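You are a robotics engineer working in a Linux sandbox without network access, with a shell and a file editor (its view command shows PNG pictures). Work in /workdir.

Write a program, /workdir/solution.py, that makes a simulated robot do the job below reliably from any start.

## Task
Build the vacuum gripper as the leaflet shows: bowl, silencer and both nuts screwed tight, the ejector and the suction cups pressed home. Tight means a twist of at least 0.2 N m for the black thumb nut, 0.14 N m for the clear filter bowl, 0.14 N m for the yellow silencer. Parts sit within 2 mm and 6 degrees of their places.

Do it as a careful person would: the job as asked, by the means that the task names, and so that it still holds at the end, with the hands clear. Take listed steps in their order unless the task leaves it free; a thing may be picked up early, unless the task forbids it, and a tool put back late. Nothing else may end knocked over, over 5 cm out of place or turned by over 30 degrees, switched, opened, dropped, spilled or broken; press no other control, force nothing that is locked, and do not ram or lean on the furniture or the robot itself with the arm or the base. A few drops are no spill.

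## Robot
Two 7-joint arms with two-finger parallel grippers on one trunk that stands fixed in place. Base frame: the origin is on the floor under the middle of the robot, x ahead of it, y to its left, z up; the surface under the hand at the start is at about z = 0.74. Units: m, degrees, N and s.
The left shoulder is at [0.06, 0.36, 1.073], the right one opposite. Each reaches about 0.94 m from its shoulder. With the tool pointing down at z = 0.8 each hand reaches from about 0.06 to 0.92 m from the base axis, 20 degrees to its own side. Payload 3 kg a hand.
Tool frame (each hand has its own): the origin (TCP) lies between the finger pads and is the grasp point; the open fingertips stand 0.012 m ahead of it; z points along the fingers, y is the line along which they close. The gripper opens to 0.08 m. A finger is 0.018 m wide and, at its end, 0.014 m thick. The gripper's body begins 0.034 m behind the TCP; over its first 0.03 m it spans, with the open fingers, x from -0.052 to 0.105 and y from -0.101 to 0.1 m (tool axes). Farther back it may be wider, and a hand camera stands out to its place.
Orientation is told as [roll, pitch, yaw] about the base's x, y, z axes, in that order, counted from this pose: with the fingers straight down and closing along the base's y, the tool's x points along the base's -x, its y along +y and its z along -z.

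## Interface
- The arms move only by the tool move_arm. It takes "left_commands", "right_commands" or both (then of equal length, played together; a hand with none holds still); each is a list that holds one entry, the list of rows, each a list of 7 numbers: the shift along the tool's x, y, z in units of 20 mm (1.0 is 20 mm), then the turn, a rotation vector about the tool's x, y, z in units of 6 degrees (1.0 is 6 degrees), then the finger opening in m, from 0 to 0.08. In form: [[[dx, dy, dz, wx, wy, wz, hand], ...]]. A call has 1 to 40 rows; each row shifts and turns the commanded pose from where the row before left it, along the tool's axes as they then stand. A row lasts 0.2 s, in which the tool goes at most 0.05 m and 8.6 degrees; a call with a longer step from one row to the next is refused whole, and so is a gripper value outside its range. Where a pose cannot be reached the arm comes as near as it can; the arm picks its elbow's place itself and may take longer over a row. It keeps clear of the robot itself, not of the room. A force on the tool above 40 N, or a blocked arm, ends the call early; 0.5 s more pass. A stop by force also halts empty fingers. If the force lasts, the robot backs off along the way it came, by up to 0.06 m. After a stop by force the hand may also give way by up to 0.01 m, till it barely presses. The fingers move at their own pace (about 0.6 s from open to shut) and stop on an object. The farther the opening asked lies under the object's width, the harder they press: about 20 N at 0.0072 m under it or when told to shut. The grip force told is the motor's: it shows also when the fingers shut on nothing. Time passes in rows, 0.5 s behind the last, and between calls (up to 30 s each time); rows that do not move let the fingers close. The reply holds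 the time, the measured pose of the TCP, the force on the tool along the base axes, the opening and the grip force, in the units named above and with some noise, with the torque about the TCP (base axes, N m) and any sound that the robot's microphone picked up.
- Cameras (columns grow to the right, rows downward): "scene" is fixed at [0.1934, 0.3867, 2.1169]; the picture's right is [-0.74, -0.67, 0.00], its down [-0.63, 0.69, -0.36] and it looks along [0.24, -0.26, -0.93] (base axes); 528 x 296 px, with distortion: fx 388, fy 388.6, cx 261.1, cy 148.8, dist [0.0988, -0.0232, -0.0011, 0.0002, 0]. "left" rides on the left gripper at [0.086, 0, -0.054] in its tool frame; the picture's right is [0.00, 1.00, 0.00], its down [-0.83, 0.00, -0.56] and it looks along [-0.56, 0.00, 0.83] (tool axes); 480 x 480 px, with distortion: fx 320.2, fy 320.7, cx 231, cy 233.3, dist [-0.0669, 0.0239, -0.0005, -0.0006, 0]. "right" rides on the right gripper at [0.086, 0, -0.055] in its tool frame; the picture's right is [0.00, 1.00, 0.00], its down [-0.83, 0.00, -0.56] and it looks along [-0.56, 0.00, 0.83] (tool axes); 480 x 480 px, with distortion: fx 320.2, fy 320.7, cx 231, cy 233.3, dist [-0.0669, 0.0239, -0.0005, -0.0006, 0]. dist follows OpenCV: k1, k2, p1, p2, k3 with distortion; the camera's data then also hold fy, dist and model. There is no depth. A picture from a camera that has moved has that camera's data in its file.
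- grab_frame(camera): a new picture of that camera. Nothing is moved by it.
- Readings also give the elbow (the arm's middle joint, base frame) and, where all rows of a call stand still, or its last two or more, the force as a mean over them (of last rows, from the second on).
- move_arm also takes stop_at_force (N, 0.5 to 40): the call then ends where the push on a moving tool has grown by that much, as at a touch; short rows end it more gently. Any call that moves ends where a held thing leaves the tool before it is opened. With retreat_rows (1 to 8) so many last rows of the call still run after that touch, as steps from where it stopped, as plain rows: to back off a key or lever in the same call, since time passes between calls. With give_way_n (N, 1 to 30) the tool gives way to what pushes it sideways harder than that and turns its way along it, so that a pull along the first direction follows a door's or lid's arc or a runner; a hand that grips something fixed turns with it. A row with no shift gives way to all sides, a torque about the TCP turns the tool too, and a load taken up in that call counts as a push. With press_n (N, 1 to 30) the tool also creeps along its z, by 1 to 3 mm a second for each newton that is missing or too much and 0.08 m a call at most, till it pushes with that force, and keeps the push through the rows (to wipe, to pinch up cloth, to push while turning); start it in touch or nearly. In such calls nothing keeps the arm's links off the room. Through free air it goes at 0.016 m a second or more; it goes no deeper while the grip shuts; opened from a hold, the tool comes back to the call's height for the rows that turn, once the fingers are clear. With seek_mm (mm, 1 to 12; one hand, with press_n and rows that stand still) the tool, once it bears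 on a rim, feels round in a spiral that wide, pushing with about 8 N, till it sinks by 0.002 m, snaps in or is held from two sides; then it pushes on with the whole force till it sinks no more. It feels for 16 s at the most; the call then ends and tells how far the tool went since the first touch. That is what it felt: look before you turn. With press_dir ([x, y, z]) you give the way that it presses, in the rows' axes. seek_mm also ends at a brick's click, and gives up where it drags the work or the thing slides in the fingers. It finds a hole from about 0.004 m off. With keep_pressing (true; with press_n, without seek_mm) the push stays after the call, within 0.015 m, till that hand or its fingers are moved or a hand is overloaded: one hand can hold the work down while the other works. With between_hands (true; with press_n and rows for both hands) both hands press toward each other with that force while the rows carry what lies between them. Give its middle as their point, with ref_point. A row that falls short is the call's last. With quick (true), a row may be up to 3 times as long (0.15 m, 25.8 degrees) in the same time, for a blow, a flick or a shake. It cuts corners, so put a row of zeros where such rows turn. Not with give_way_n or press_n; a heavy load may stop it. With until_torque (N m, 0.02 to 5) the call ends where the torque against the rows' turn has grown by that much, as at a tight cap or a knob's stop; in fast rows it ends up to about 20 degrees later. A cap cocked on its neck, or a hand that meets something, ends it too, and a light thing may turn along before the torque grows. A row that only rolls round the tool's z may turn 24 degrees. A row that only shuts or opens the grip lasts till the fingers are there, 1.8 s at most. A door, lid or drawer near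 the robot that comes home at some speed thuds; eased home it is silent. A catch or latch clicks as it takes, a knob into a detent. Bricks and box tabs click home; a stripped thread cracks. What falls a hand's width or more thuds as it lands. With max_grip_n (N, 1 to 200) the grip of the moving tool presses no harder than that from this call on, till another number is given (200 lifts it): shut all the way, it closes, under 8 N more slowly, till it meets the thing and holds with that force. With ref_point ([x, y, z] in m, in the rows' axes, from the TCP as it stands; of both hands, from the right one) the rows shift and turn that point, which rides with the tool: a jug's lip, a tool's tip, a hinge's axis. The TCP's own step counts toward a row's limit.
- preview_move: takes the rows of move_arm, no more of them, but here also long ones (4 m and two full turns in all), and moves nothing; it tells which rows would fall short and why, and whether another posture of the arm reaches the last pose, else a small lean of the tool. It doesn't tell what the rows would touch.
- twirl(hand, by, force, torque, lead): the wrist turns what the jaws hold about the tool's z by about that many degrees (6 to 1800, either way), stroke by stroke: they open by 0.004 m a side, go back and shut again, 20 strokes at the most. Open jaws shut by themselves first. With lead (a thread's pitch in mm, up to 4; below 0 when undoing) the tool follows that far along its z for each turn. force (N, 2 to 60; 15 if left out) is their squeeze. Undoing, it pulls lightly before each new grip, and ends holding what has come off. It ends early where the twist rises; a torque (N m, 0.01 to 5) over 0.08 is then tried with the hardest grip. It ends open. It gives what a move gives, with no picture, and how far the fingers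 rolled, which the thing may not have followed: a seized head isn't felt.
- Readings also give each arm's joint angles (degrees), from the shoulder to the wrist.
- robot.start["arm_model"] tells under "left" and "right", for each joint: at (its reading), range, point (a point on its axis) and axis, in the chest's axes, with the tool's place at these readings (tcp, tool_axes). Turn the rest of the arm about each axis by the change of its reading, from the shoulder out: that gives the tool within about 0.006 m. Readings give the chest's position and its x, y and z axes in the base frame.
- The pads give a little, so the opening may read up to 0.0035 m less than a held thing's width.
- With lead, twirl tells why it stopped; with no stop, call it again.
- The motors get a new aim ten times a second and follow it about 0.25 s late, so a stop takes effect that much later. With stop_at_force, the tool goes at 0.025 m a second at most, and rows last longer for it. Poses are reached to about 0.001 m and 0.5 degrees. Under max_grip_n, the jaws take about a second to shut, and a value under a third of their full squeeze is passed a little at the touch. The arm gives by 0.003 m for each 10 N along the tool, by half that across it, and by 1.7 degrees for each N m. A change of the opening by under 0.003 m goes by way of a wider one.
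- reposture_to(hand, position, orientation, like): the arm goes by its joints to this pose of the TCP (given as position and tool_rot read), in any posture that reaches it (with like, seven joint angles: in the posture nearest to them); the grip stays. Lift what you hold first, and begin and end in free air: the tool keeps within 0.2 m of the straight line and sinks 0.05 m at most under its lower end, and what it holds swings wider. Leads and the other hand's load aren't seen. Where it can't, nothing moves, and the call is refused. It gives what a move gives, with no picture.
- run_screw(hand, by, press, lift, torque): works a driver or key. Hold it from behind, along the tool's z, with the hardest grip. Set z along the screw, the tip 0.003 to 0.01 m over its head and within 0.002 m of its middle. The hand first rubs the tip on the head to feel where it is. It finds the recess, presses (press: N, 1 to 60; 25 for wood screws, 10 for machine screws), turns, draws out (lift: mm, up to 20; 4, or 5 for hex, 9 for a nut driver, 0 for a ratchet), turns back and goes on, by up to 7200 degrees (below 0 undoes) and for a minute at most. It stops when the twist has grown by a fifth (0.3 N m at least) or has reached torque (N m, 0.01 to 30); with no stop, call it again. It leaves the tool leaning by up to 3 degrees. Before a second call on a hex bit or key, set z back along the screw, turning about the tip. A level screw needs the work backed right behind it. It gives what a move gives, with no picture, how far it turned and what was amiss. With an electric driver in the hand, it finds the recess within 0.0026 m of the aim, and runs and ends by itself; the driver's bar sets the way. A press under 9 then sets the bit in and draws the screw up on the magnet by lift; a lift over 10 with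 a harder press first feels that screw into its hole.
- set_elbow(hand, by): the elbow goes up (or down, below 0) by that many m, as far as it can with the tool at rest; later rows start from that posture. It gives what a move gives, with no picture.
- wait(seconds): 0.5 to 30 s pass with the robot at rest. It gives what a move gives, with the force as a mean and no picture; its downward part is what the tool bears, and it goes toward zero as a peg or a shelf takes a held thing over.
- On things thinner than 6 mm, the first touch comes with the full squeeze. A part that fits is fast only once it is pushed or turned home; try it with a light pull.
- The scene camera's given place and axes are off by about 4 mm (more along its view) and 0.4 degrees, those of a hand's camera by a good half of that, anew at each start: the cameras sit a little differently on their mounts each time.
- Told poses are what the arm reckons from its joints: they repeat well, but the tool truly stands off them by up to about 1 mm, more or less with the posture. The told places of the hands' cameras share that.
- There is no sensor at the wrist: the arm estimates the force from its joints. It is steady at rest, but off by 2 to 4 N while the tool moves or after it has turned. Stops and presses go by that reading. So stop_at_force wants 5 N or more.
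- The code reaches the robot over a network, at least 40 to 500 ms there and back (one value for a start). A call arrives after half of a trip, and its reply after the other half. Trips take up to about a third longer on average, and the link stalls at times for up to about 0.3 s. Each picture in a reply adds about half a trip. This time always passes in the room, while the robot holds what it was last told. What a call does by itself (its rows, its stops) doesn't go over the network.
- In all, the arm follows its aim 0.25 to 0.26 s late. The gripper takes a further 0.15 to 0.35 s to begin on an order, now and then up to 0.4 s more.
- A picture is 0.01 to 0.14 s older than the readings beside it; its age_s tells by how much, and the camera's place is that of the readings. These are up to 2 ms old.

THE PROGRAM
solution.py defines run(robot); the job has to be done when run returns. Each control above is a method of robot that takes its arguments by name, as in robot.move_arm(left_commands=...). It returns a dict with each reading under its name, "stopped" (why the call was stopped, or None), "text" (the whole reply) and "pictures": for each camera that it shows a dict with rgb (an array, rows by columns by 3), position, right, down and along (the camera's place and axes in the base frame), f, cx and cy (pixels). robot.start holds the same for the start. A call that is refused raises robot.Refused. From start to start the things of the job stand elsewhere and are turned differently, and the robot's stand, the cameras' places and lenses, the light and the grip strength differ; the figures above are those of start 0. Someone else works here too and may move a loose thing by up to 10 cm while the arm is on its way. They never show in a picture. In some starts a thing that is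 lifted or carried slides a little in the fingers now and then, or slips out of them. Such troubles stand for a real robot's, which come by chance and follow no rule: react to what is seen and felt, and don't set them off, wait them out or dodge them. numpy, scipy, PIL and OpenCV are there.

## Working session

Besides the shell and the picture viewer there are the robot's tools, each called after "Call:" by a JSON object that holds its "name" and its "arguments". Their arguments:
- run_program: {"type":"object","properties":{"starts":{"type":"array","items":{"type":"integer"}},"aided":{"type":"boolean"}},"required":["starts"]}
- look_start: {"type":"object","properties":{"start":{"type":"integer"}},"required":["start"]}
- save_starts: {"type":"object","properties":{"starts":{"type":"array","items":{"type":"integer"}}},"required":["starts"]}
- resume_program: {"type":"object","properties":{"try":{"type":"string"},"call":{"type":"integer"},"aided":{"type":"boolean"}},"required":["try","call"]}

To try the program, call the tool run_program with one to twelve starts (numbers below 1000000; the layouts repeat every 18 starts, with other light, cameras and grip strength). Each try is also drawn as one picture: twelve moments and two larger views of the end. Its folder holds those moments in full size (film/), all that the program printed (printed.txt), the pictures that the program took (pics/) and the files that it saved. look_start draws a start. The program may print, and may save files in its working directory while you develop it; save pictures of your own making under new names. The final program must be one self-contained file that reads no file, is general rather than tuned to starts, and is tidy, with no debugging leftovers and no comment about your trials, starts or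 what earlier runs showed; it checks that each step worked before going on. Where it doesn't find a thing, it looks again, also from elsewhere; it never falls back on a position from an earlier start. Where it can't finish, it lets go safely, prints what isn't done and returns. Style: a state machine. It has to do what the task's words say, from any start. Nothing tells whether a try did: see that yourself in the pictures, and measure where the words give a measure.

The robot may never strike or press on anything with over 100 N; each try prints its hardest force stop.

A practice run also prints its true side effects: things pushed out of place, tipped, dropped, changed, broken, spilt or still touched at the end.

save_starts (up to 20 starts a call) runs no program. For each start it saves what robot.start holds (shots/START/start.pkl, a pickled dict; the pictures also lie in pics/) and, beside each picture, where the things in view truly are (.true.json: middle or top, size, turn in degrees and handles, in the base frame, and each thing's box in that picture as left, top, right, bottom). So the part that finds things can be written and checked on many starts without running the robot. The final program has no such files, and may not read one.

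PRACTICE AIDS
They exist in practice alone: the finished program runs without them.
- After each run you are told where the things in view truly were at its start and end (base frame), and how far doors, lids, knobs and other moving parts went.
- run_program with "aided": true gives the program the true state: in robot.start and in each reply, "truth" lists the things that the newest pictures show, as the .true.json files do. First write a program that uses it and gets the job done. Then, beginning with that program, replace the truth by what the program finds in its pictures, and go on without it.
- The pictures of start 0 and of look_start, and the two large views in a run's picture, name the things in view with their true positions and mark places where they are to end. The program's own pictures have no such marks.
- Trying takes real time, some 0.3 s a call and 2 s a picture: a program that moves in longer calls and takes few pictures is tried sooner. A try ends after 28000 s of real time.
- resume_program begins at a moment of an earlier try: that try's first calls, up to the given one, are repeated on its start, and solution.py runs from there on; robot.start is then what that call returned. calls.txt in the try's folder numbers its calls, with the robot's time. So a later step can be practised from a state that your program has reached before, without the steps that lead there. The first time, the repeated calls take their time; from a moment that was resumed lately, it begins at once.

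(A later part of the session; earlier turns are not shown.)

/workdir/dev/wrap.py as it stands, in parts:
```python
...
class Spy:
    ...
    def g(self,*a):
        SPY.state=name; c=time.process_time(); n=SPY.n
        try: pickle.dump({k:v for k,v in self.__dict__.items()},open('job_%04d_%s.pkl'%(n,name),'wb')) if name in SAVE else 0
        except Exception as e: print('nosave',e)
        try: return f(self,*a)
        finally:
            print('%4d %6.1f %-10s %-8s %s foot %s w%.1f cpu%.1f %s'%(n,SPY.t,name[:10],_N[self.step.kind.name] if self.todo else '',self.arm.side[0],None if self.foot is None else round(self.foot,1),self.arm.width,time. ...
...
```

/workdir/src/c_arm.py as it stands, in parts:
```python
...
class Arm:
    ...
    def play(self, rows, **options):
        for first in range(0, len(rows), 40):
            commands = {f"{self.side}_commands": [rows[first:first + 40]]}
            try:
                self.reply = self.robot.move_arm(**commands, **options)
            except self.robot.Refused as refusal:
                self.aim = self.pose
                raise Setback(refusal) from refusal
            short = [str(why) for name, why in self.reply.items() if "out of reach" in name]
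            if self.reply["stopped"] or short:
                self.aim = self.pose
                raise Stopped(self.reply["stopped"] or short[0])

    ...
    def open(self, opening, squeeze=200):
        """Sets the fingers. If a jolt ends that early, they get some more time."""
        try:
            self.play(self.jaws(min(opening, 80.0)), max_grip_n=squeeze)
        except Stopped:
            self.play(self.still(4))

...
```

View /workdir/runs/030_start112/film.png

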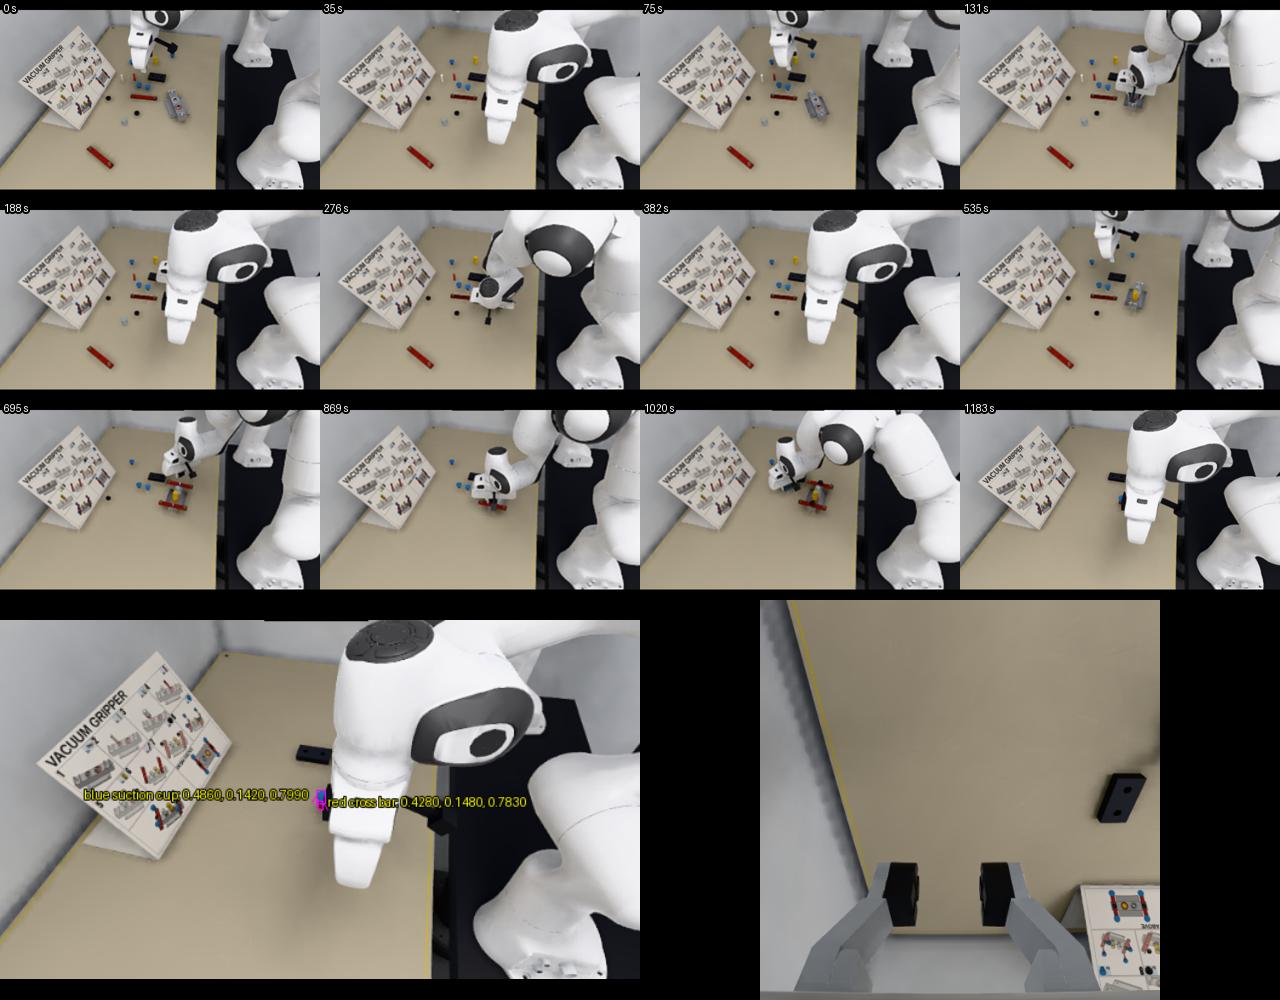

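```bash
cd /workdir; python dev/ev.py runs/032*; grep -h wall runs/032*/printed.txt; python - <<'E'
import re,glob,numpy as np
for d in sorted(glob.glob('runs/032*')):
    L=[]
    for l in open(d+'/calls.log'):
        w=l.split(); m=re.search(r'j(\[.*?\])e\[(.*?)\]',l)
        if w[4]=='r': L.append((int(m[2].split()[1]),w[0],w[2],m[1],m[2],re.search(r'at\[.*?\] rot\[.*?\]',l)[0]))
    print(d); last=-99
    for x in L:
        if x[0]<-400 and int(x[1])>last+3: print('  ',x); last=int(x[1])
E
awk '$2>400 && $2<545' runs/030_start112/calls.txt | tr '\n' ';' | sed 's/move_arm//g; s/ s / /g'
```

```text
108 w6 | 237 bar fetch: cross bar is not where it was | 298 bar aim: 15 (left): held thing left tool | 605 r The vacuum gripper is built.
112 w10 | 187 sile wig 38,38,38 | 546 r The vacuum gripper is built.
114 w7 | 228 bar fetch: cross bar is not where it was | 314 nut aim: 17 (left): held thing left tool | 593 r The vacuum gripper is built.
    slides 293 w20 [ 1 -1 -3]^5
115 w4 | 323 nut The thumb nut is not home yet | 412 nut The thumb nut is not home yet | 724 r The vacuum gripper is built.
wall [   0. -495.    0.]
wall [   0. -545.    0.]
wall [   0. -545.    0.]
wall [   0. -495.    0.]
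runs/032_start108
   (-429, '136', 'check', '[-61  23  93 152   9  14 -71]', ' 191 -429  624', 'at[426.1 -59.7 188.8] rot[0.0, -30.0, 91.4]')
runs/032_start112
runs/032_start114
   (-405, '221', 'check', '[-82  19 131 164  40   6 -79]', ' 128 -405  649', 'at[322.  -46.4 188.4] rot[0.0, -29.8, 88.0]')
runs/032_start115
221 403.4 ;222 406.1 ;223 407.6 ;224 410.4 ;225 411.6 ;226 414.4 ;227 416.0 ;228 417.1 ;229 418.3 ;230 420.9 ;231 420.9 grab_frame;232 423.1 ;233 426.6 ;234 428.6 ;235 432.7 ;236 432.9 grab_frame;237 433.8 ;238 435.3 ;239 436.5 ;240 437.8 ;241 447.6 ;242 456.7 ;243 466.5 ;244 470.3 ;245 471.5 ;246 472.8 ;247 474.0 ;248 475.7 ;249 476.9 ;250 478.2 ;251 479.4 ;252 481.9 ;253 483.8 ;254 485.1 ;255 486.3 ;256 487.1 ;257 488.6 ;258 489.5 ;259 490.8 ;260 491.9 ;261 493.1 ;262 494.0 ;263 495.4 ;264 497.1 ;265 498.3 ;266 499.6 ;267 500.8 ;268 502.5 ;269 503.7 ;270 505.4 ;271 506.8 ;272 508.1 ;273 509.7 ;274 512.6 ;275 513.7 ;276 514.9 ;277 515.8 ;278 516.6 ;279 517.5 ;280 522.4 reposture_to;281 527.6 ;282 527.6 grab_frame;283 531.4 ;284 531.5 grab_frame;285 534.9 ;286 534.9 grab_frame;287 538.3 ;288 538.4 grab_frame;289 542.4 ;290 542.4 grab_frame;
```

```bash
cd /workdir; f(){ awk -v a=$2 -v b=$3 '$1>=a && $1<=b' runs/$1/calls.log | sed -E 's/\| part.*//; s/ F\[[^]]*\] Tz[^ ]*//; s/stopped in.*//' | cut -c1-170; }; f 032_start108 98 106;  f 032_start108 134 138; echo; grep -n "silencer" runs/032_start112/printed.txt | cut -c1-60; awk '$5=="r" && $1>185 && $1<245' runs/032_start112/calls.log | sed -E 's/\| part.*//; s/ F\[[^]]*\] Tz[^ ]*//; s/stopped in.*//' | cut -c1-170; grep -B8 -A8 "not home" runs/032_start115/printed.txt | cut -c1-170 | head -24
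```

```text
98 202.4 steady move l n19  at[427.   44.6 108.8] rot[0.0, 0.0, -89.0] w35.3 g0 j[ 16  14  22 140 -11  27 -39]e[195 286 621]   
100 203.9 steady move l n2  at[426.8  43.   92.5] rot[0.0, 0.1, -89.5] w35.3 g0 j[ 17  16  21 139 -14  25 -38]e[207 281 613]   
101 205.9 steady move l n6 {'stop_at_force': 8} at[427.2  42.9  72.7] rot[0.0, 0.1, -89.5] w35.3 g0 j[ 19  19  19 139 -17  22 -36]e[222 274 604]   
102 207.2 steady move l n3 {'stop_at_force': 8} at[427.4  43.1  67.4] rot[0.0, 0.1, -89.5] w35.3 g0 j[ 19  20  18 139 -17  22 -36]e[225 273 601]   
103 209.5 steady move l n1 {'max_grip_n': 30} at[427.5  43.2  67.5] rot[-0.1, 0.1, -89.4] w25.5 g26 j[ 19  20  18 139 -17  22 -36]e[225 273 601]   
104 219.3 run_down move l n28 {'max_grip_n': 200} at[426.7  43.3  66.1] rot[0.0, -0.1, -136.7] w25.5 g26 j[  8  23  28 138 -27  23 -76]e[242 294 595]   
105 229.2 run_down move l n30 {'max_grip_n': 200} at[426.9  43.2  65.5] rot[0.0, -0.1, -136.5] w25.5 g26 j[  8  23  28 138 -27  23 -76]e[242 293 595]   
106 240.3 run_down move l n30 {'max_grip_n': 200} at[426.7  42.6  64.1] rot[0.0, 0.1, -136.7] w25.5 g26 j[  7  23  29 138 -29  23 -74]e[245 295 593]   
134 284.8 tighten move l n4  at[427.3  43.4 109.6] rot[0.3, 0.0, -89.1] w35.3 g0 j[ 13  14  25 140 -14  27 -38]e[198 290 621]   
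135 286.3 tighten move r n1 {'max_grip_n': 200} at[426.7 -59.4  48.2] rot[-0.1, -30.1, 91.4] w40.3 g0 j[-22  38  51 148   8  -5 -80]e[ 304 -391  548]   
136 288.1 check move r n5  at[426.1 -59.7 188.8] rot[0.0, -30.0, 91.4] w40.3 g0 j[-61  23  93 152   9  14 -71]e[ 191 -429  624]   
137 291.6 check repo r n0 {'hand': 'right', 'position': [0.37, -0.359876, 1.07], 'orientation': [0, 0, 0], 'like': [np.float64(0.0), -45, 0, 155, 0, 70, np.float64(0.0)]}
138 294.4 check move l n10  at[427.9  43.  114.7] rot[0.1, 0.1, -89.0] w35.3 g0 j[ 12  13  26 140 -13  28 -38]e[195 292 622]   

38: 169  321.6 check      silencer r foot 11.8 w6.3 cpu0.2 
39:        spot silencer L0.91 z-0.1 err [-0.4 -0. ] 0
40: 175  335.6 fetch      silencer r foot 11.8 w25.5 cpu0.3 
42: 183  342.7 aim        silencer r foot 66 w25.5 cpu0.2 | 
46: 187  360.4 insert     silencer r foot 34.7 w25.5 cpu0.0 
47: 194  362.8 release    silencer r foot 34.7 w35.5 cpu0.0 
50: 196  381.0 steady     silencer l foot 34.7 w25.2 cpu0.2 
51: 207  414.7 run_down   silencer l foot 30.5 w25.2 cpu0.1 
52: 211  457.1 tighten    silencer l foot 30 w35.2 cpu0.1 | 
186 341.5 aim move r n2  at[421.5  93.7 111.3] rot[0.4, 0.0, 103.0] w25.5 g28 j[ 29  26  22 120 -16  36 -40]e[ 227 -231  581]   
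187 342.7 aim move r n3 {'stop_at_force': 8} at[421.8  94.  103.1] rot[0.4, -0.1, 103.0] w25.5 g28 j[ 29  27  21 120 -16  35 -40]e[ 231 -228  578]   
188 347.6 insert move r n24 {'stop_at_force': 8} at[422.   94.1  76.7] rot[0.4, 0.0, 102.9] w25.5 g28 j[ 30  30  20 119 -18  33 -39]e[ 242 -219  565]  
189 350.4 insert move r n11  at[422.   94.6  76.6] rot[-0.1, 0.0, 103.2] w25.5 g28 j[ 30  30  20 119 -19  32 -38]e[ 242 -219  565]   
190 351.8 insert move r n4 {'stop_at_force': 8} at[421.6  94.8  76.8] rot[0.2, 0.0, 103.1] w25.5 g28 j[ 30  30  20 119 -18  32 -38]e[ 242 -219  565]  
191 354.6 insert move r n11  at[422.9  94.9  76.5] rot[0.0, 0.0, 103.2] w25.5 g28 j[ 30  30  20 119 -19  32 -38]e[ 242 -218  564]   
192 356.1 insert move r n4 {'stop_at_force': 8} at[422.2  94.6  76.5] rot[0.0, 0.1, 103.2] w25.5 g27 j[ 30  30  20 119 -19  32 -38]e[ 242 -219  565]  
193 358.8 insert move r n11  at[421.7  94.6  75.2] rot[0.0, 0.1, 103.1] w25.5 g28 j[ 30  30  20 119 -19  32 -38]e[ 242 -219  563]   
194 360.4 insert move r n4 {'stop_at_force': 8} at[421.5  94.5  73.1] rot[0.2, 0.1, 103.2] w25.5 g28 j[ 30  31  20 119 -19  32 -38]e[ 244 -217  562]  
195 361.5 release move r n1 {'max_grip_n': 200} at[421.5  94.5  73.1] rot[0.2, 0.1, 103.2] w35.5 g0 j[ 30  31  20 119 -19  32 -38]e[ 244 -217  562]   
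196 362.8 release move r n3  at[422.2  94.1 104.9] rot[0.2, 0.1, 103.2] w35.5 g0 j[ 29  27  22 120 -17  35 -40]e[ 231 -229  579]   
197 365.4 steady move r n10  at[418.1  -5.1 110.1] rot[0.4, 0.0, 88.0] w40.3 g0 j[ 22  16  21 136 -11  29 -35]e[ 199 -271  614]   
199 367.0 steady move r n4  at[416.8  -8.8  90.1] rot[0.2, -29.9, 89.4] w40.3 g0 j[-17  32  55 147  12  -3 -72]e[ 279 -358  575]   
200 369.8 steady move r n11 {'stop_at_force': 8} at[416.3  -8.9  49.3] rot[0.2, -30.0, 89.4] w40.3 g0 j[-11  38  48 145  10  -7 -74]e[ 308 -347  544]   
201 371.9 steady move r n1 {'max_grip_n': 30} at[416.7  -9.   49.5] rot[0.1, -30.0, 89.5] w5.6 g40 j[-11  38  48 145  10  -8 -74]e[ 308 -347  544]   
243 457.1 tighten move r n1 {'max_grip_n': 200} at[415.3  -9.2  49.6] rot[0.1, -30.0, 89.5] w40.3 g0 j[-11  38  48 145  10  -8 -73]e[ 308 -348  545]   
244 458.5 check move r n4  at[416.   -9.3 189.6] rot[0.0, -29.9, 89.4] w40.3 g0 j[-46  21  86 149  13  10 -66]e[ 201 -389  625]   
 301  619.0 insert     nut      l foot 45.7 w23.8 cpu0.0 | part-tcp[-0.2 -1.6 -7.1] foot 46 yaw 147 tilt 0 body[474.  24.] -93
 302  622.2 release    nut      l foot 45.7 w33.9 cpu0.0 | part-tcp[  0.4  -1.8 -51. ] foot 46 yaw 147 tilt 0 body[474.  24.] -93
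        spot body L0.68 z-0.5 err [ 0.4 -0.7] 0
        spot body L0.78 z-0.4 err [ 0.6 -0.2] 0
 304  646.0 steady     nut      l foot 45.7 w24.4 cpu0.2 | part-tcp[-0.6  0.  -7.9] foot 46 yaw 146 tilt 0 body[474.  23.] -93
 317  707.1 run_down   nut      l foot 40.5 w24.0 cpu0.2 | part-tcp[ 0.1 -0.3 -7.2] foot 41 yaw 74 tilt 0 body[474.  23.] -93
 323  824.4 tighten    nut      l foot 40 w33.0 cpu0.4 | part-tcp[ -0.7  -0.9 -62.3] foot 40 yaw 111 tilt 0 body[474.  23.] -93
        spot body L0.80 z-0.4 err [ 0.5 -0.8] 0
The thumb nut is not home yet
 391  839.2 check      nut      l foot 40.2 w12.1 cpu0.1 
        spot body L0.68 z-0.8 err [-0.3 -0.1] 0
        spot body L0.78 z-0.4 err [ 0.2 -0.2] 0
 399  863.5 steady     nut      l foot 40.2 w24.2 cpu0.2 | part-tcp[-0.6  0.1 -7.5] foot 40 yaw 110 tilt 0 body[473.  22.] -94
 412  863.5 run_down   nut      l foot 40.2 w24.2 cpu0.0 | part-tcp[-0.6  0.1 -7.5] foot 40 yaw 110 tilt 0 body[473.  22.] -94
 412  973.5 tighten    nut      l foot 40 w33.7 cpu0.4 | part-tcp[  0.4  -1.3 -62.2] foot 40 yaw 105 tilt 0 body[473.  21.] -95
        spot body L0.80 z-0.5 err [-0.  -0.4] 0
The thumb nut is not home yet
 480  987.5 check      nut      l foot 40.5 w12.8 cpu0.1 
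        spot body L0.70 z-0.9 err [-0.4  0.4] 0
        spot body L0.77 z-0.2 err [-0. -0.] 0
 488 1011.6 steady     nut      l foot 40.5 w24.0 cpu0.2 | part-tcp[-0.8 -0.4 -8.3] foot 40 yaw 104 tilt 0 body[473.  21.] -96
 501 1011.6 run_down   nut      l foot 40.5 w24.0 cpu0.0 | part-tcp[-0.8 -0.4 -8.3] foot 40 yaw 104 tilt 0 body[473.  21.] -96
 501 1070.0 tighten    nut      l foot 40 w33.7 cpu0.2 | part-tcp[ -0.3  -1.2 -61.9] foot 40 yaw 102 tilt 0 body[472.  21.] -95
        spot body L0.80 z-0.4 err [ 0.9 -0.7] 0
```

```bash
cd /workdir; grep -h "REFUSED rep" runs/02*/printed.txt runs/03*/printed.txt | cut -c1-200 | sort | uniq -c; cat > dev/tq.py <<'E'
import re,sys
d,a,b=sys.argv[1],int(sys.argv[2]),int(sys.argv[3]); out=''
for l in open('runs/%s/calls.log'%d):
    w=l.split()
    if not a<=int(w[0])<=b or w[2]!='tighten': continue
    m=re.search(r'rot\[.*?, .*?, (.*?)\] F\[(.*?)\] Tz(\S+) w(\S+) g(\d+).*part-tcp\[(.*?)\].* yaw (\S+) tilt.*\] (\S+)$',l)
    if "'max_grip_n': 200" in l: print(out); out=w[0]
    elif 'max_grip_n' in l: out+=' shut T%s w%s g%s'%(m[3],m[4],m[5])
    elif int(m[5])>5: out+=' | %s yaw %s T%s F%s g%s off%s part %s body %s %s'%('UT' if 'until' in l else '--',m[1],m[3],m[2].replace(' ',''),m[5],','.join(m[6].split()),m[7],m[8],'STOP' if 'stopped' in l else '')
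    else: out+=' T%s'%m[3]
print(out)
E
python dev/tq.py 032_start115 323 392; echo; python dev/tq.py 032_start115 500 640
```

```text
324 T0.17 shut T0.19 w23.8 g24 | UT yaw -152.2 T-0.36 F-0.6,-1.4,1.8 g24 off-0.2,-0.3,-8.1 part -45 body -93 
328 T0.12 shut T0.19 w23.8 g24 | UT yaw -152.4 T-0.55 F-1.5,3.8,1.6 g24 off0.9,-0.1,-7.8 part -167 body -93 
332 T-0.15 shut T-0.15 w23.8 g24 | UT yaw -152.2 T-0.33 F-0.4,0.0,0.3 g24 off0.9,0.2,-8.3 part 117 body -94 
336 T-0.01 shut T-0.06 w24.2 g24 | UT yaw -51.1 T0.04 F1.3,-1.1,-0.5 g24 off0.1,0.,-8.3 part 117 body -94 STOP
340 T-0.01 shut T0.02 w24.2 g24 | UT yaw -152.4 T-0.28 F-2.0,1.9,-0.5 g24 off0.5,0.5,-9.3 part 116 body -94 
344 T0.08 shut T0.07 w24.2 g24 | UT yaw -152.5 T-0.36 F-2.5,0.1,0.4 g24 off0.5,0.2,-8.8 part 115 body -94 
348 T-0.1 shut T-0.15 w24.2 g24 | UT yaw -152.3 T-0.3 F-0.1,-2.9,1.3 g24 off-0.5,0.,-9.2 part 114 body -94 
352 T-0.02 shut T0.07 w24.2 g24 | UT yaw -152.1 T-0.29 F-1.5,1.3,0.6 g24 off0.1,0.4,-8.9 part 114 body -94 
356 T-0.05 shut T-0.03 w24.2 g24 | UT yaw -152.3 T-0.3 F-1.8,-0.9,-1.6 g24 off0.4,0.5,-9.2 part 113 body -94 
360 T0.04 shut T0.13 w24.2 g25 | UT yaw -152.4 T-0.22 F-1.9,-4.5,1.5 g24 off0.7,0.3,-8.9 part 112 body -94 
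364 T-0.03 shut T0.09 w24.2 g24 | UT yaw -152.3 T-0.29 F1.1,0.1,3.0 g24 off0.2,0.2,-9.1 part 112 body -94 
368 T-0.05 shut T0.01 w24.2 g24 | UT yaw -152.3 T-0.28 F-1.1,0.3,1.7 g24 off0.1,0.5,-8.9 part 112 body -94 
372 T-0.05 shut T-0.07 w24.2 g24 | UT yaw -152.0 T-0.33 F0.4,-0.7,0.7 g24 off0.1,0.5,-9. part 111 body -94 
376 T-0.03 shut T-0.02 w24.2 g24 | UT yaw -152.1 T-0.12 F2.7,-2.4,1.4 g24 off-0.1,0.4,-8.7 part 111 body -94 
380 T0.07 shut T0.07 w24.2 g24 | UT yaw -152.2 T-0.3 F-1.5,0.3,2.8 g24 off-0.4,-0.6,-9. part 111 body -93 
384 T-0.12 shut T-0.07 w24.2 g24 | UT yaw -152.3 T-0.12 F0.6,-0.7,2.1 g24 off-1.1,-0.8,-9.1 part 111 body -93 
388 T-0.23 T-0.32
391


502 T0.1 shut T0.16 w24.0 g24 | UT yaw -154.1 T-0.21 F-0.1,-2.1,1.2 g24 off-0.2,0.,-8.3 part 104 body -96 
506 T-0.07 shut T-0.05 w24.0 g24 | UT yaw -153.9 T-0.08 F-1.1,-1.9,2.2 g24 off-0.1,0.2,-7.3 part 103 body -96 
510 T-0.09 shut T0.04 w24.0 g24 | UT yaw -154.0 T-0.21 F0.8,-3.1,1.3 g24 off0.6,0.,-7.7 part 103 body -96 
514 T-0.02 shut T0.06 w24.0 g24 | UT yaw -153.9 T-0.13 F0.5,-4.4,0.2 g24 off0.4,0.2,-7.9 part 102 body -96 
518 T0.05 shut T0.07 w24.0 g24 | UT yaw -38.8 T0.0 F-3.7,-1.2,1.5 g24 off0.3,-0.3,-7.7 part 102 body -96 STOP
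522 T0.02 shut T0.1 w23.8 g24 | UT yaw -37.7 T0.1 F-1.1,0.8,1.8 g24 off0.1,-0.9,-8.4 part 102 body -96 STOP
526 T0.09 shut T0.17 w23.8 g24 | -- yaw -154.3 T-0.28 F0.9,0.9,0.1 g24 off-0.5,-0.6,-8.6 part 102 body -96 
530 T0.07 shut T0.11 w23.8 g24 | -- yaw -153.9 T-0.24 F-0.5,-0.1,0.8 g24 off-1.5,-0.8,-8.5 part 102 body -95 
534 T-0.23 T-0.26
537
581 T-0.15 shut T-0.27 w24.2 g24 | UT yaw 24.7 T0.11 F-3.1,-3.0,6.2 g24 off0.4,0.5,-8. part 149 body -96 
585 T-0.03 shut T0.19 w24.2 g24 | UT yaw 25.1 T-0.05 F-3.0,0.5,5.2 g24 off-0.5,0.3,-8. part 40 body -96 
589 T-0.15 shut T-0.11 w23.8 g24 | UT yaw 129.5 T-0.16 F1.4,-1.4,-0.5 g24 off-0.1,1.,-8.4 part 25 body -96 STOP
593 T-0.04 shut T0.03 w24.2 g24 | UT yaw 66.7 T-0.07 F-0.6,1.9,2.5 g24 off0.5,0.,-8.1 part 25 body -96 STOP
597 T-0.12 shut T-0.01 w24.2 g24 | -- yaw 25.1 T-0.44 F-2.1,0.7,4.6 g24 off0.9,0.8,-8.3 part 22 body -96 
601 T0.16 shut T0.01 w24.2 g24 | -- yaw 24.9 T-0.04 F-5.7,1.2,5.2 g24 off0.6,0.2,-8.1 part 22 body -96 
605 T-0.2 T-0.17
608
```

```bash
cd /workdir; grep -il "crack" runs/*/printed.txt runs/*/calls.log 2>/dev/null; grep -l "twirl" runs/*/solution.py | awk -F/ '{print $2}' | cut -c1-3 | uniq | tr '\n' ' '; echo; for d in $(ls runs | cut -c1-3 | uniq); do f=$(ls -d runs/${d}_* | head -1); echo $d $(grep -hE "^SQUEEZE|max_grip_n=[0-9]+|until_torque" $f/solution.py | grep -oE "SQUEEZE *= *[0-9]+|max_grip_n=[0-9a-zA-Z_]+|until_torque=[0-9a-zA-Z._]+" | sort -u | tr '\n' ' '); done; grep -h -i "twirl" runs/00*/printed.txt | cut -c1-330 | head -12
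```

```text
005 006 007 008 009 010 011 012 013 014 015 
002
003
004
005
006 max_grip_n=20 max_grip_n=30 until_torque=0.25
007 max_grip_n=150 max_grip_n=200 max_grip_n=60
008 max_grip_n=14
009
010
011
012
013
014
015
016 SQUEEZE = 30
017 SQUEEZE = 30
018 SQUEEZE = 30 max_grip_n=200
019 SQUEEZE = 30
020 SQUEEZE = 30 max_grip_n=200 until_torque=0.25
021 SQUEEZE = 30 max_grip_n=200 until_torque=0.25
022 SQUEEZE = 30 max_grip_n=200 until_torque=0.25
023 SQUEEZE = 30 max_grip_n=200 until_torque=0.25
024 SQUEEZE = 30 max_grip_n=200 until_torque=0.25
025 SQUEEZE = 30 max_grip_n=200 until_torque=0.25
026 SQUEEZE = 30 max_grip_n=200 until_torque=0.25
027 SQUEEZE = 30 max_grip_n=200 until_torque=0.25
028 SQUEEZE = 30 max_grip_n=200 until_torque=0.25
029 SQUEEZE = 30 max_grip_n=200 until_torque=0.25
030 SQUEEZE = 30 max_grip_n=200 until_torque=0.25
031
032 SQUEEZE = 30 max_grip_n=200 until_torque=0.25
twirl {'by': 360, 'force': 15, 'torque': 0.18, 'lead': 1.5} t 61.3 p [0.6359, 0.2127, 0.8059] r [-0.1, 0.1, 172.1] F [-5.0, 1.8, 1.6] T [-0.21, -0.19, -0.19] w 0.041 g 0.1 stop None
twirl {'by': 360, 'force': 15, 'torque': 0.18, 'lead': 1.5} t 90.7 p [0.6361, 0.2131, 0.8047] r [-0.2, 0.0, 172.2] F [-6.2, -0.1, 1.6] T [-0.08, -0.32, -0.29] w 0.0409 g 0.1 stop None
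twirl {'by': 360, 'force': 15, 'torque': 0.18, 'lead': 1.5} t 119.8 p [0.6363, 0.2125, 0.8026] r [0.1, 0.4, 172.1] F [-6.1, 1.5, 2.5] T [-0.21, -0.33, -0.18] w 0.0409 g 0.1 stop None
twirl {'by': 360, 'force': 15, 'torque': 0.18, 'lead': 1.5} t 167.1 p [0.6338, 0.2137, 0.8026] r [0.2, 0.5, 163.6] F [-7.0, -0.9, 2.9] T [0.06, -0.48, -0.3] w 0.0409 g 0.1 stop Nonegrep: runs/002_start1/solution.py: No such file or directory
```

```bash
cd /workdir; cat > dev/tq2.py <<'E'
# per run and part: torque growth at slipping strokes
import re,sys,glob,numpy as np
for d in sys.argv[1:]:
    res=[]; cur=None; lastn=-99
    for l in open(d+'/calls.log'):
        w=l.split()
        if w[2]!='tighten': continue
        if int(w[0])>lastn+3: cur=dict(side=w[4],s=[],g=[],n=0,rel=[]); res.append(cur); py=None; T1=None
        lastn=int(w[0])
        if w[4]!=cur['side']: continue
        m=re.search(r'rot\[.*?, .*?, (.*?)\] F\[(.*?)\] Tz(\S+) w(\S+) g(\d+).*part-tcp\[(.*?)\].* yaw (\S+) tilt',l)
        if not m: continue
        T=float(m[3]); y=float(m[7])
        if "'max_grip_n': 200" in l and int(m[5])<5:
            if T1 is not None: cur['rel'].append(T1-T)
            T1=None
        elif 'max_grip_n' in l: T0=T; py=y; cur['g'].append(int(m[5])); cur['n']+=1
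        elif int(m[5])>5 and 'stopped' not in l and abs((y-py+180)%360-180)<15: cur['s'].append(T-T0); T1=T
    print(d[5:],' | '.join('%s g%d n%d rel %.2f'%(c['side'],np.mean(c['g']),c['n'],np.mean(c['rel'] or [0])) for c in res))
E
python dev/tq2.py runs/025* runs/032*
```

```text
025_start82 r g29 n7 rel 0.33 | l g27 n6 rel 0.20 | r g29 n6 rel 0.23 | l g28 n5 rel 0.23
025_start83 l g30 n7 rel 0.39 | r g30 n7 rel 0.15 | l g30 n5 rel 0.12 | r g29 n5 rel 0.34
025_start84 l g25 n5 rel 0.24 | r g24 n6 rel 0.24 | l g25 n3 rel 0.00 | l g25 n1 rel 0.00 | l g25 n4 rel 0.11 | r g24 n4 rel 0.08 | r g22 n1 rel 0.00 | r g24 n4 rel 0.08 | r g24 n4 rel 0.12
025_start85 l g26 n6 rel 0.27 | r g26 n6 rel 0.15 | l g27 n4 rel 0.01 | r g26 n5 rel 0.30
025_start86 l g23 n7 rel 0.12 | r g22 n6 rel 0.28 | l g23 n4 rel 0.00 | r g23 n9 rel 0.16
025_start87 l g27 n5 rel 0.15 | r g27 n4 rel 0.18 | l g27 n5 rel 0.12 | r g27 n4 rel 0.13
025_start88 
025_start89 l g26 n7 rel 0.18 | r g25 n7 rel 0.32 | l g25 n5 rel 0.13 | r g24 n11 rel 0.24
025_start90 l g26 n6 rel 0.23 | r g27 n4 rel 0.00 | l g26 n5 rel 0.20 | r g26 n4 rel 0.00
025_start91 l g27 n6 rel 0.27 | r g27 n8 rel 0.30 | l g27 n7 rel 0.24 | r g27 n8 rel 0.21
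025_start92 r g27 n5 rel 0.33 | l g27 n5 rel 0.15 | r g26 n5 rel 0.38 | l g27 n5 rel 0.27
025_start93 l g21 n7 rel 0.15 | r g20 n7 rel 0.28 | l g21 n6 rel 0.12 | r g21 n13 rel 0.16
032_start108 l g26 n6 rel 0.28 | r g25 n6 rel 0.16 | l g25 n6 rel 0.07 | r g26 n6 rel 0.19
032_start112 r g27 n7 rel 0.10 | l g27 n7 rel 0.10 | r g27 n6 rel 0.20 | l g27 n5 rel -0.05
032_start114 r g26 n5 rel 0.24 | l g25 n5 rel 0.10 | r g26 n5 rel 0.15 | l g25 n6 rel 0.11
032_start115 l g24 n7 rel 0.26 | r g24 n7 rel 0.07 | l g24 n16 rel 0.12 | l g24 n16 rel 0.19 | l g24 n8 rel 0.16 | r g24 n6 rel -0.06
```

```bash
cd /workdir; for d in runs/006* runs/007*; do echo $d; grep -v '^$' $d/printed.txt | cut -c1-200 | tail -32; done; grep -n "max_grip" runs/007*/solution.py | cut -c1-200
```

```text
runs/006_start7
shut 95.5 [0.6381, 0.2118, 0.8013] [0.0, 0.3, -8.0] F [-0.9, 1.0, 1.0] T [-0.14, -0.05, -0.12] 0.0258 17.4 | body [0.634, 0.188, 0.766] -100.0 bowl 0.771 88.0  {}
press 98.5 [0.6383, 0.2117, 0.8012] [0.0, -0.1, -8.1] F [-7.3, 3.4, 18.5] T [-0.12, 0.18, -0.12] 0.0256 28.2 | body [0.634, 0.188, 0.766] -100.0 bowl 0.771 88.0  {}
roll 6 {'press_n': 20} 99.7 [0.6388, 0.2115, 0.8012] [0.0, -0.3, -13.9] F [-8.4, 1.3, 19.8] T [-0.22, -0.06, -0.14] 0.0256 28.4 | body [0.635, 0.188, 0.766] -100.0 bowl 0.771 83.0  {}
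roll 6 {'press_n': 20} 100.9 [0.6388, 0.2115, 0.8012] [0.1, -0.3, -19.9] F [-8.9, 4.7, 22.6] T [-0.35, 0.09, -0.08] 0.0256 28.6 | body [0.635, 0.188, 0.766] -100.0 bowl 0.771 77.0  {}
roll 6 {'press_n': 20} 102.1 [0.6388, 0.2115, 0.8012] [0.1, -0.4, -25.8] F [-6.7, -0.5, 20.9] T [0.1, 0.12, -0.06] 0.0256 28.1 | body [0.635, 0.188, 0.766] -100.0 bowl 0.77 71.0  {}
roll 6 {'press_n': 20} 103.2 [0.6388, 0.2115, 0.8012] [0.2, -0.3, -31.6] F [-6.2, 0.4, 20.6] T [-0.15, 0.22, -0.18] 0.0256 28.5 | body [0.635, 0.188, 0.766] -100.0 bowl 0.77 65.0  {}
roll 6 {'press_n': 20} 104.4 [0.6388, 0.2115, 0.8012] [0.1, -0.3, -37.6] F [-7.2, 0.5, 16.7] T [0.02, -0.12, -0.2] 0.0256 28.3 | body [0.635, 0.188, 0.766] -100.0 bowl 0.77 60.0  {}
roll 6 {'press_n': 20} 105.7 [0.6388, 0.2114, 0.8011] [0.2, -0.4, -43.7] F [-9.7, 0.1, 21.4] T [0.09, -0.14, -0.18] 0.0256 28.4 | body [0.635, 0.188, 0.766] -100.0 bowl 0.77 54.0  {}
roll 6 {'press_n': 20} 106.9 [0.6389, 0.2114, 0.8011] [0.3, -0.3, -49.6] F [-9.0, 1.4, 19.8] T [-0.09, -0.01, -0.14] 0.0256 28.8 | body [0.635, 0.188, 0.766] -100.0 bowl 0.77 48.0  {}
roll 6 {'press_n': 20} 108.2 [0.6389, 0.2114, 0.801] [0.2, -0.2, -55.8] F [-10.3, 1.1, 20.5] T [-0.14, -0.19, -0.13] 0.0256 28.5 | body [0.635, 0.188, 0.766] -100.0 bowl 0.77 42.0  {}
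roll 6 {'press_n': 20} 109.3 [0.6389, 0.2113, 0.801] [0.3, -0.2, -61.8] F [-9.2, 4.2, 23.9] T [-0.47, 0.09, -0.16] 0.0256 28.1 | body [0.635, 0.188, 0.766] -100.0 bowl 0.77 36.0  {}
roll 6 {'press_n': 20} 110.5 [0.6389, 0.2113, 0.801] [0.3, -0.1, -67.5] F [-11.5, 1.6, 20.1] T [-0.18, -0.17, -0.17] 0.0256 28.2 | body [0.635, 0.188, 0.766] -100.0 bowl 0.77 30.0  {}
roll 6 {'press_n': 20} 111.7 [0.6388, 0.2113, 0.8009] [0.4, -0.1, -73.6] F [-9.6, 0.5, 19.2] T [-0.02, 0.04, -0.09] 0.0256 28.3 | body [0.635, 0.188, 0.766] -100.0 bowl 0.77 24.0  {}
roll 6 {'press_n': 20} 112.8 [0.6388, 0.2113, 0.8009] [0.3, 0.0, -79.6] F [-9.8, -0.1, 21.1] T [-0.07, -0.01, -0.27] 0.0256 28.4 | body [0.635, 0.188, 0.766] -100.0 bowl 0.77 18.0  {}
roll 6 {'press_n': 20} 114.0 [0.6388, 0.2113, 0.8009] [0.4, 0.0, -85.8] F [-8.0, 0.2, 19.4] T [0.02, 0.08, -0.15] 0.0256 27.9 | body [0.635, 0.188, 0.766] -100.0 bowl 0.77 12.0  {}
roll 6 {'press_n': 20} 115.2 [0.6388, 0.2112, 0.8009] [0.3, 0.2, -91.9] F [-9.0, 1.0, 18.8] T [-0.19, -0.13, -0.17] 0.0256 28.3 | body [0.635, 0.188, 0.766] -100.0 bowl 0.77 6.0  {}
roll 6 {'press_n': 20} 116.4 [0.6388, 0.2112, 0.8008] [0.3, 0.1, -97.8] F [-10.6, -0.3, 21.4] T [-0.05, -0.26, -0.21] 0.0256 28.2 | body [0.635, 0.188, 0.766] -100.0 bowl 0.77 0.0  {}
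roll 6 {'press_n': 20} 117.5 [0.6387, 0.2112, 0.8008] [0.4, 0.2, -103.6] F [-7.8, -0.8, 16.2] T [0.13, 0.15, -0.14] 0.0256 28.2 | body [0.635, 0.188, 0.766] -100.0 bowl 0.77 -5.0  {}
roll 6 {'press_n': 20} 118.7 [0.6387, 0.2112, 0.8008] [0.2, 0.2, -109.5] F [-10.3, 1.2, 19.6] T [-0.09, -0.15, -0.1] 0.0256 28.3 | body [0.635, 0.188, 0.766] -100.0 bowl 0.77 -11.0  {}
roll 6 {'press_n': 20} 119.9 [0.6387, 0.2112, 0.8008] [0.3, 0.2, -115.7] F [-10.9, 0.4, 19.4] T [0.02, -0.12, -0.12] 0.0256 27.7 | body [0.635, 0.188, 0.766] -100.0 bowl 0.77 -17.0  {}
roll 6 {'press_n': 20} 121.1 [0.6387, 0.2112, 0.8008] [0.2, 0.2, -121.4] F [-11.0, 0.5, 19.3] T [-0.07, -0.2, -0.13] 0.0256 28.3 | body [0.635, 0.188, 0.766] -100.0 bowl 0.77 -23.0  {}
roll 6 {'press_n': 20} 122.3 [0.6387, 0.2113, 0.8007] [0.3, 0.2, -127.3] F [-10.4, 1.8, 20.9] T [-0.16, -0.11, 0.1] 0.0256 28.3 | body [0.635, 0.188, 0.766] -100.0 bowl 0.77 -28.0  {}
roll 6 {'press_n': 20} 123.4 [0.6389, 0.2113, 0.8007] [0.1, 0.1, -133.4] F [-9.1, 0.0, 19.6] T [-0.03, -0.13, -0.04] 0.0256 28.5 | body [0.635, 0.188, 0.766] -100.0 bowl 0.77 -34.0  {}
roll 6 {'press_n': 20} 124.6 [0.6393, 0.2116, 0.7997] [0.2, 0.4, -139.2] F [-10.2, 0.2, 17.5] T [-0.08, -0.32, 0.2] 0.0256 28.1 | body [0.635, 0.188, 0.766] -101.0 bowl 0.77 -35.0  {}
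roll 6 {'press_n': 20} 125.8 [0.6396, 0.2116, 0.7985] [0.0, 0.3, -145.5] F [-9.7, -2.0, 18.6] T [0.2, -0.27, 0.15] 0.0258 29.1 | body [0.635, 0.188, 0.766] -101.0 bowl 0.77 -35.0  {}
roll 6 {'press_n': 20} 127.0 [0.6397, 0.2117, 0.7977] [0.1, 0.1, -151.3] F [-6.5, 0.5, 14.9] T [-0.04, -0.18, 0.03] 0.0258 28.3 | body [0.635, 0.188, 0.766] -101.0 bowl 0.77 -35.0  {}
roll 6 {'press_n': 20} 128.1 [0.6398, 0.2118, 0.7966] [0.0, 0.3, -157.3] F [-10.8, 2.8, 18.2] T [-0.01, -0.34, 0.2] 0.0256 28.9 | body [0.635, 0.188, 0.766] -101.0 bowl 0.77 -35.0  {}
roll 6 {'press_n': 20} 129.3 [0.6404, 0.2112, 0.7966] [0.1, 0.2, -162.9] F [-8.1, 0.7, 22.2] T [0.02, -0.27, 0.19] 0.0256 29.0 | body [0.634, 0.188, 0.766] -105.0 bowl 0.77 -39.0  {}
roll 6 {'press_n': 20} 130.5 [0.6408, 0.2116, 0.7966] [0.0, 0.5, -168.8] F [-8.3, -0.4, 19.0] T [-0.21, -0.26, 0.23] 0.0256 29.0 | body [0.632, 0.189, 0.766] -110.0 bowl 0.77 -44.0  {}
roll 6 {'press_n': 20} 131.7 [0.6405, 0.2114, 0.7966] [0.0, 0.4, -175.2] F [-4.3, -0.8, 16.7] T [-0.1, -0.25, 0.29] 0.0256 28.4 | body [0.63, 0.19, 0.766] -115.0 bowl 0.77 -49.0  {}
roll 6 {'press_n': 20} 132.8 [0.6409, 0.2109, 0.7968] [-0.1, 0.4, 179.1] F [-5.2, -1.2, 21.9] T [-0.04, -0.25, 0.21] 0.0257 28.8 | body [0.629, 0.19, 0.766] -118.0 bowl 0.77 -52.0  {}
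roll 6 {'press_n': 20} 134.0 [0.6408, 0.2107, 0.7968] [0.0, 0.5, 173.1] F [-5.6, -0.5, 20.7] T [-0.2, -0.16, 0.18] 0.0259 29.3 | body [0.628, 0.191, 0.766] -120.0 bowl 0.77 -54.0  {}
runs/007_start7
roll 2  128.3 [638. 212. 800.] [0.5, 0.1, -91.9] F [-2.4, -0.9, 14.6] T [-0.05, -0.2, -0.19] 0.0256 28.2 | body [0.634, 0.189, 0.766] y-100 t0 bowl [0.638, 0.212, 0.788] y-10 t0  
roll 2  130.2 [638. 212. 800.] [0.6, 0.2, -93.8] F [-2.4, 0.4, 16.2] T [-0.25, -0.23, -0.28] 0.0256 28.4 | body [0.634, 0.189, 0.766] y-100 t0 bowl [0.638, 0.212, 0.788] y-12 t0  
roll 2  132.2 [638. 212. 800.] [0.7, 0.1, -95.6] F [-2.9, -1.1, 16.3] T [-0.11, -0.24, -0.25] 0.0256 28.1 | body [0.634, 0.189, 0.766] y-100 t0 bowl [0.638, 0.212, 0.788] y-14 t0  
roll 2  134.2 [638.2 212.2 800. ] [0.7, 0.1, -97.6] F [-2.8, 1.2, 16.2] T [-0.29, -0.04, -0.26] 0.0256 28.3 | body [0.634, 0.189, 0.766] y-100 t0 bowl [0.638, 0.212, 0.788] y-17 t0  
roll 2  136.2 [638.2 212.3 800. ] [0.6, 0.1, -99.8] F [-3.9, -1.1, 14.6] T [-0.06, -0.22, -0.11] 0.0256 28.8 | body [0.634, 0.189, 0.766] y-100 t0 bowl [0.638, 0.212, 0.788] y-19 t0  
roll 2  138.1 [638.2 212.3 800. ] [0.6, 0.1, -101.8] F [-3.0, 0.1, 16.3] T [-0.18, -0.13, -0.09] 0.0256 28.0 | body [0.634, 0.189, 0.766] y-100 t0 bowl [0.638, 0.212, 0.788] y-21 t0  
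roll 2  140.1 [638.3 212.3 799.9] [0.6, 0.1, -103.9] F [-2.6, -0.6, 14.2] T [-0.07, -0.05, -0.1] 0.0256 27.9 | body [0.634, 0.189, 0.766] y-100 t0 bowl [0.638, 0.212, 0.788] y-23 t0  
roll 2  142.1 [638.2 212.4 799.8] [0.7, 0.1, -105.8] F [-3.4, -0.6, 15.9] T [-0.1, -0.12, -0.07] 0.0256 28.1 | body [0.634, 0.189, 0.766] y-100 t0 bowl [0.638, 0.212, 0.788] y-25 t0  
roll 2  144.1 [638.2 212.4 799.7] [0.7, 0.0, -107.6] F [-1.7, 0.0, 16.0] T [-0.07, 0.0, -0.01] 0.0256 27.9 | body [0.634, 0.189, 0.766] y-100 t0 bowl [0.638, 0.212, 0.788] y-27 t0  
roll 2  146.0 [638.3 212.4 799.7] [0.7, 0.0, -109.4] F [-3.7, -1.4, 13.9] T [0.0, -0.29, -0.1] 0.0256 28.0 | body [0.634, 0.189, 0.766] y-100 t0 bowl [0.638, 0.212, 0.788] y-30 t0  
roll 2  148.0 [638.3 212.5 799.6] [0.7, 0.0, -111.5] F [-3.9, -2.1, 14.4] T [0.05, -0.44, 0.0] 0.0256 28.4 | body [0.634, 0.189, 0.766] y-100 t0 bowl [0.638, 0.212, 0.788] y-32 t0  
roll 2  150.0 [638.3 212.5 799.6] [0.6, 0.0, -113.5] F [-2.3, -1.0, 13.8] T [-0.05, -0.2, 0.06] 0.0256 28.2 | body [0.634, 0.189, 0.766] y-100 t0 bowl [0.638, 0.212, 0.788] y-35 t0  
roll 2  152.0 [638.3 212.6 799.6] [0.5, 0.0, -115.5] F [-2.3, -2.9, 15.5] T [0.09, -0.17, 0.01] 0.0256 28.3 | body [0.634, 0.189, 0.766] y-100 t0 bowl [0.638, 0.212, 0.788] y-37 t0  
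roll 2  153.9 [638.3 212.5 799.6] [0.4, 0.2, -117.3] F [-0.5, -2.2, 13.4] T [0.05, -0.11, -0.01] 0.0256 28.1 | body [0.634, 0.189, 0.766] y-100 t0 bowl [0.638, 0.212, 0.788] y-38 t0  
roll 2  155.9 [638.3 212.4 799.5] [0.4, 0.4, -119.5] F [-0.6, -0.9, 14.9] T [-0.07, -0.19, -0.14] 0.0256 28.1 | body [0.634, 0.189, 0.766] y-100 t0 bowl [0.638, 0.212, 0.788] y-40 t0  
roll 2  157.9 [638.3 212.5 799.5] [0.3, 0.1, -121.5] F [-1.7, -1.0, 14.1] T [0.06, -0.2, 0.01] 0.0256 28.6 | body [0.634, 0.189, 0.766] y-100 t0 bowl [0.638, 0.213, 0.788] y-42 t0  
roll 2  159.9 [638.3 212.4 799.5] [0.2, 0.3, -123.4] F [-1.0, -2.4, 13.2] T [0.11, -0.11, -0.15] 0.0256 28.0 | body [0.634, 0.189, 0.766] y-100 t0 bowl [0.638, 0.212, 0.788] y-44 t0  
roll 2  161.8 [638.3 212.3 799.5] [0.2, 0.2, -125.3] F [-1.6, -1.2, 12.6] T [-0.1, -0.18, 0.12] 0.0256 27.9 | body [0.634, 0.189, 0.766] y-100 t0 bowl [0.638, 0.212, 0.788] y-45 t0  
roll 2  163.8 [637.5 212.6 799.4] [0.1, 0.4, -127.4] F [-3.3, -0.1, 15.8] T [-0.02, -0.19, 0.23] 0.0256 28.0 | body [0.633, 0.189, 0.766] y-101 t0 bowl [0.638, 0.213, 0.788] y-46 t0  
roll 2  165.8 [637.4 212.5 799.2] [0.2, 0.2, -129.2] F [-6.7, 0.7, 14.5] T [-0.12, -0.34, 0.21] 0.0256 28.2 | body [0.633, 0.189, 0.766] y-102 t0 bowl [0.638, 0.213, 0.788] y-47 t0  
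roll 2  167.8 [637.3 212.4 799. ] [0.0, 0.3, -131.3] F [-5.5, -0.5, 15.8] T [0.05, -0.28, 0.08] 0.0257 28.0 | body [0.633, 0.189, 0.766] y-102 t0 bowl [0.638, 0.213, 0.788] y-47 t0  
roll 2  169.7 [637.3 212.5 798.9] [0.2, 0.2, -133.3] F [-4.1, -0.9, 15.9] T [0.19, -0.02, -0.02] 0.0257 29.1 | body [0.633, 0.189, 0.766] y-102 t0 bowl [0.637, 0.213, 0.788] y-47 t0  
roll 2  171.7 [637.4 212.  798.5] [0.4, 0.4, -135.3] F [-4.2, 0.3, 15.7] T [-0.11, -0.13, 0.0] 0.0258 28.7 | body [0.633, 0.189, 0.766] y-102 t0 bowl [0.638, 0.213, 0.788] y-47 t0  
roll 2  173.7 [637.2 211.9 798.4] [0.0, 0.5, -137.7] F [-6.4, -2.1, 13.3] T [0.02, -0.31, -0.15] 0.0258 29.3 | body [0.633, 0.189, 0.766] y-102 t0 bowl [0.638, 0.213, 0.788] y-47 t0  
roll 2  175.7 [637.4 212.1 798.2] [0.3, 0.2, -139.6] F [-6.0, -1.1, 13.8] T [-0.06, -0.33, -0.07] 0.0258 29.2 | body [0.633, 0.189, 0.766] y-102 t0 bowl [0.638, 0.213, 0.788] y-47 t0  
roll 2  177.7 [637.2 211.9 798.1] [0.0, 0.4, -141.6] F [-4.2, 0.7, 13.4] T [-0.05, -0.28, -0.05] 0.0258 28.6 | body [0.633, 0.189, 0.766] y-102 t0 bowl [0.638, 0.213, 0.788] y-47 t0  
roll 2  179.6 [637.5 212.1 797.8] [0.1, 0.2, -143.5] F [-1.8, 0.5, 14.8] T [-0.02, -0.06, -0.06] 0.0257 28.4 | body [0.633, 0.189, 0.766] y-102 t0 bowl [0.637, 0.213, 0.788] y-47 t0  
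roll 2  181.6 [637.6 212.2 797.6] [0.2, 0.5, -145.6] F [-4.0, 0.7, 13.9] T [-0.17, -0.26, -0.09] 0.0256 28.6 | body [0.633, 0.189, 0.766] y-102 t0 bowl [0.638, 0.213, 0.788] y-47 t0  
roll 2  183.6 [637.5 212.2 797.5] [0.1, 0.2, -147.3] F [-3.1, 0.3, 11.8] T [0.1, -0.18, 0.02] 0.0256 27.7 | body [0.633, 0.189, 0.766] y-102 t0 bowl [0.637, 0.213, 0.788] y-47 t0  
roll 2  185.6 [637.3 212.1 797.4] [0.2, 0.4, -149.4] F [-6.1, 1.1, 13.3] T [-0.13, -0.39, 0.12] 0.0256 27.7 | body [0.632, 0.189, 0.766] y-102 t0 bowl [0.637, 0.213, 0.788] y-48 t0  
open 187.3 [637.1 212.2 797.4] [0.2, 0.4, -149.4] F [-6.4, -1.3, 0.9] T [0.11, -0.36, -0.17] 0.0406 0.1 | body [0.632, 0.189, 0.766] y-102 t0 bowl [0.637, 0.213, 0.788] y-48 t0  
roll 0  189.3 [635.3 213.1 792.3] [-0.3, 0.2, -149.9] F [-5.4, -0.3, 3.6] T [0.0, -0.27, -0.14] 0.0406 0.0 | body [0.632, 0.189, 0.766] y-102 t0 bowl [0.637, 0.213, 0.788] y-48 t0  
66:        s.go(h,[*xy,0.87],rpy2R([0,0,yaw]),w=w); s.toz(h,z,step=0.02,hold=2); s.grip(h,0,max_grip_n=f); s.say(h,'grip'); s.toz(h,0.87,step=0.02); s.say(h,'lift')
88:    b.grip(h,0,max_grip_n=200); st('200')
89:    b.grip(h,0,max_grip_n=150); st('150')
90:    b.grip(h,0,max_grip_n=60); st('60')
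```

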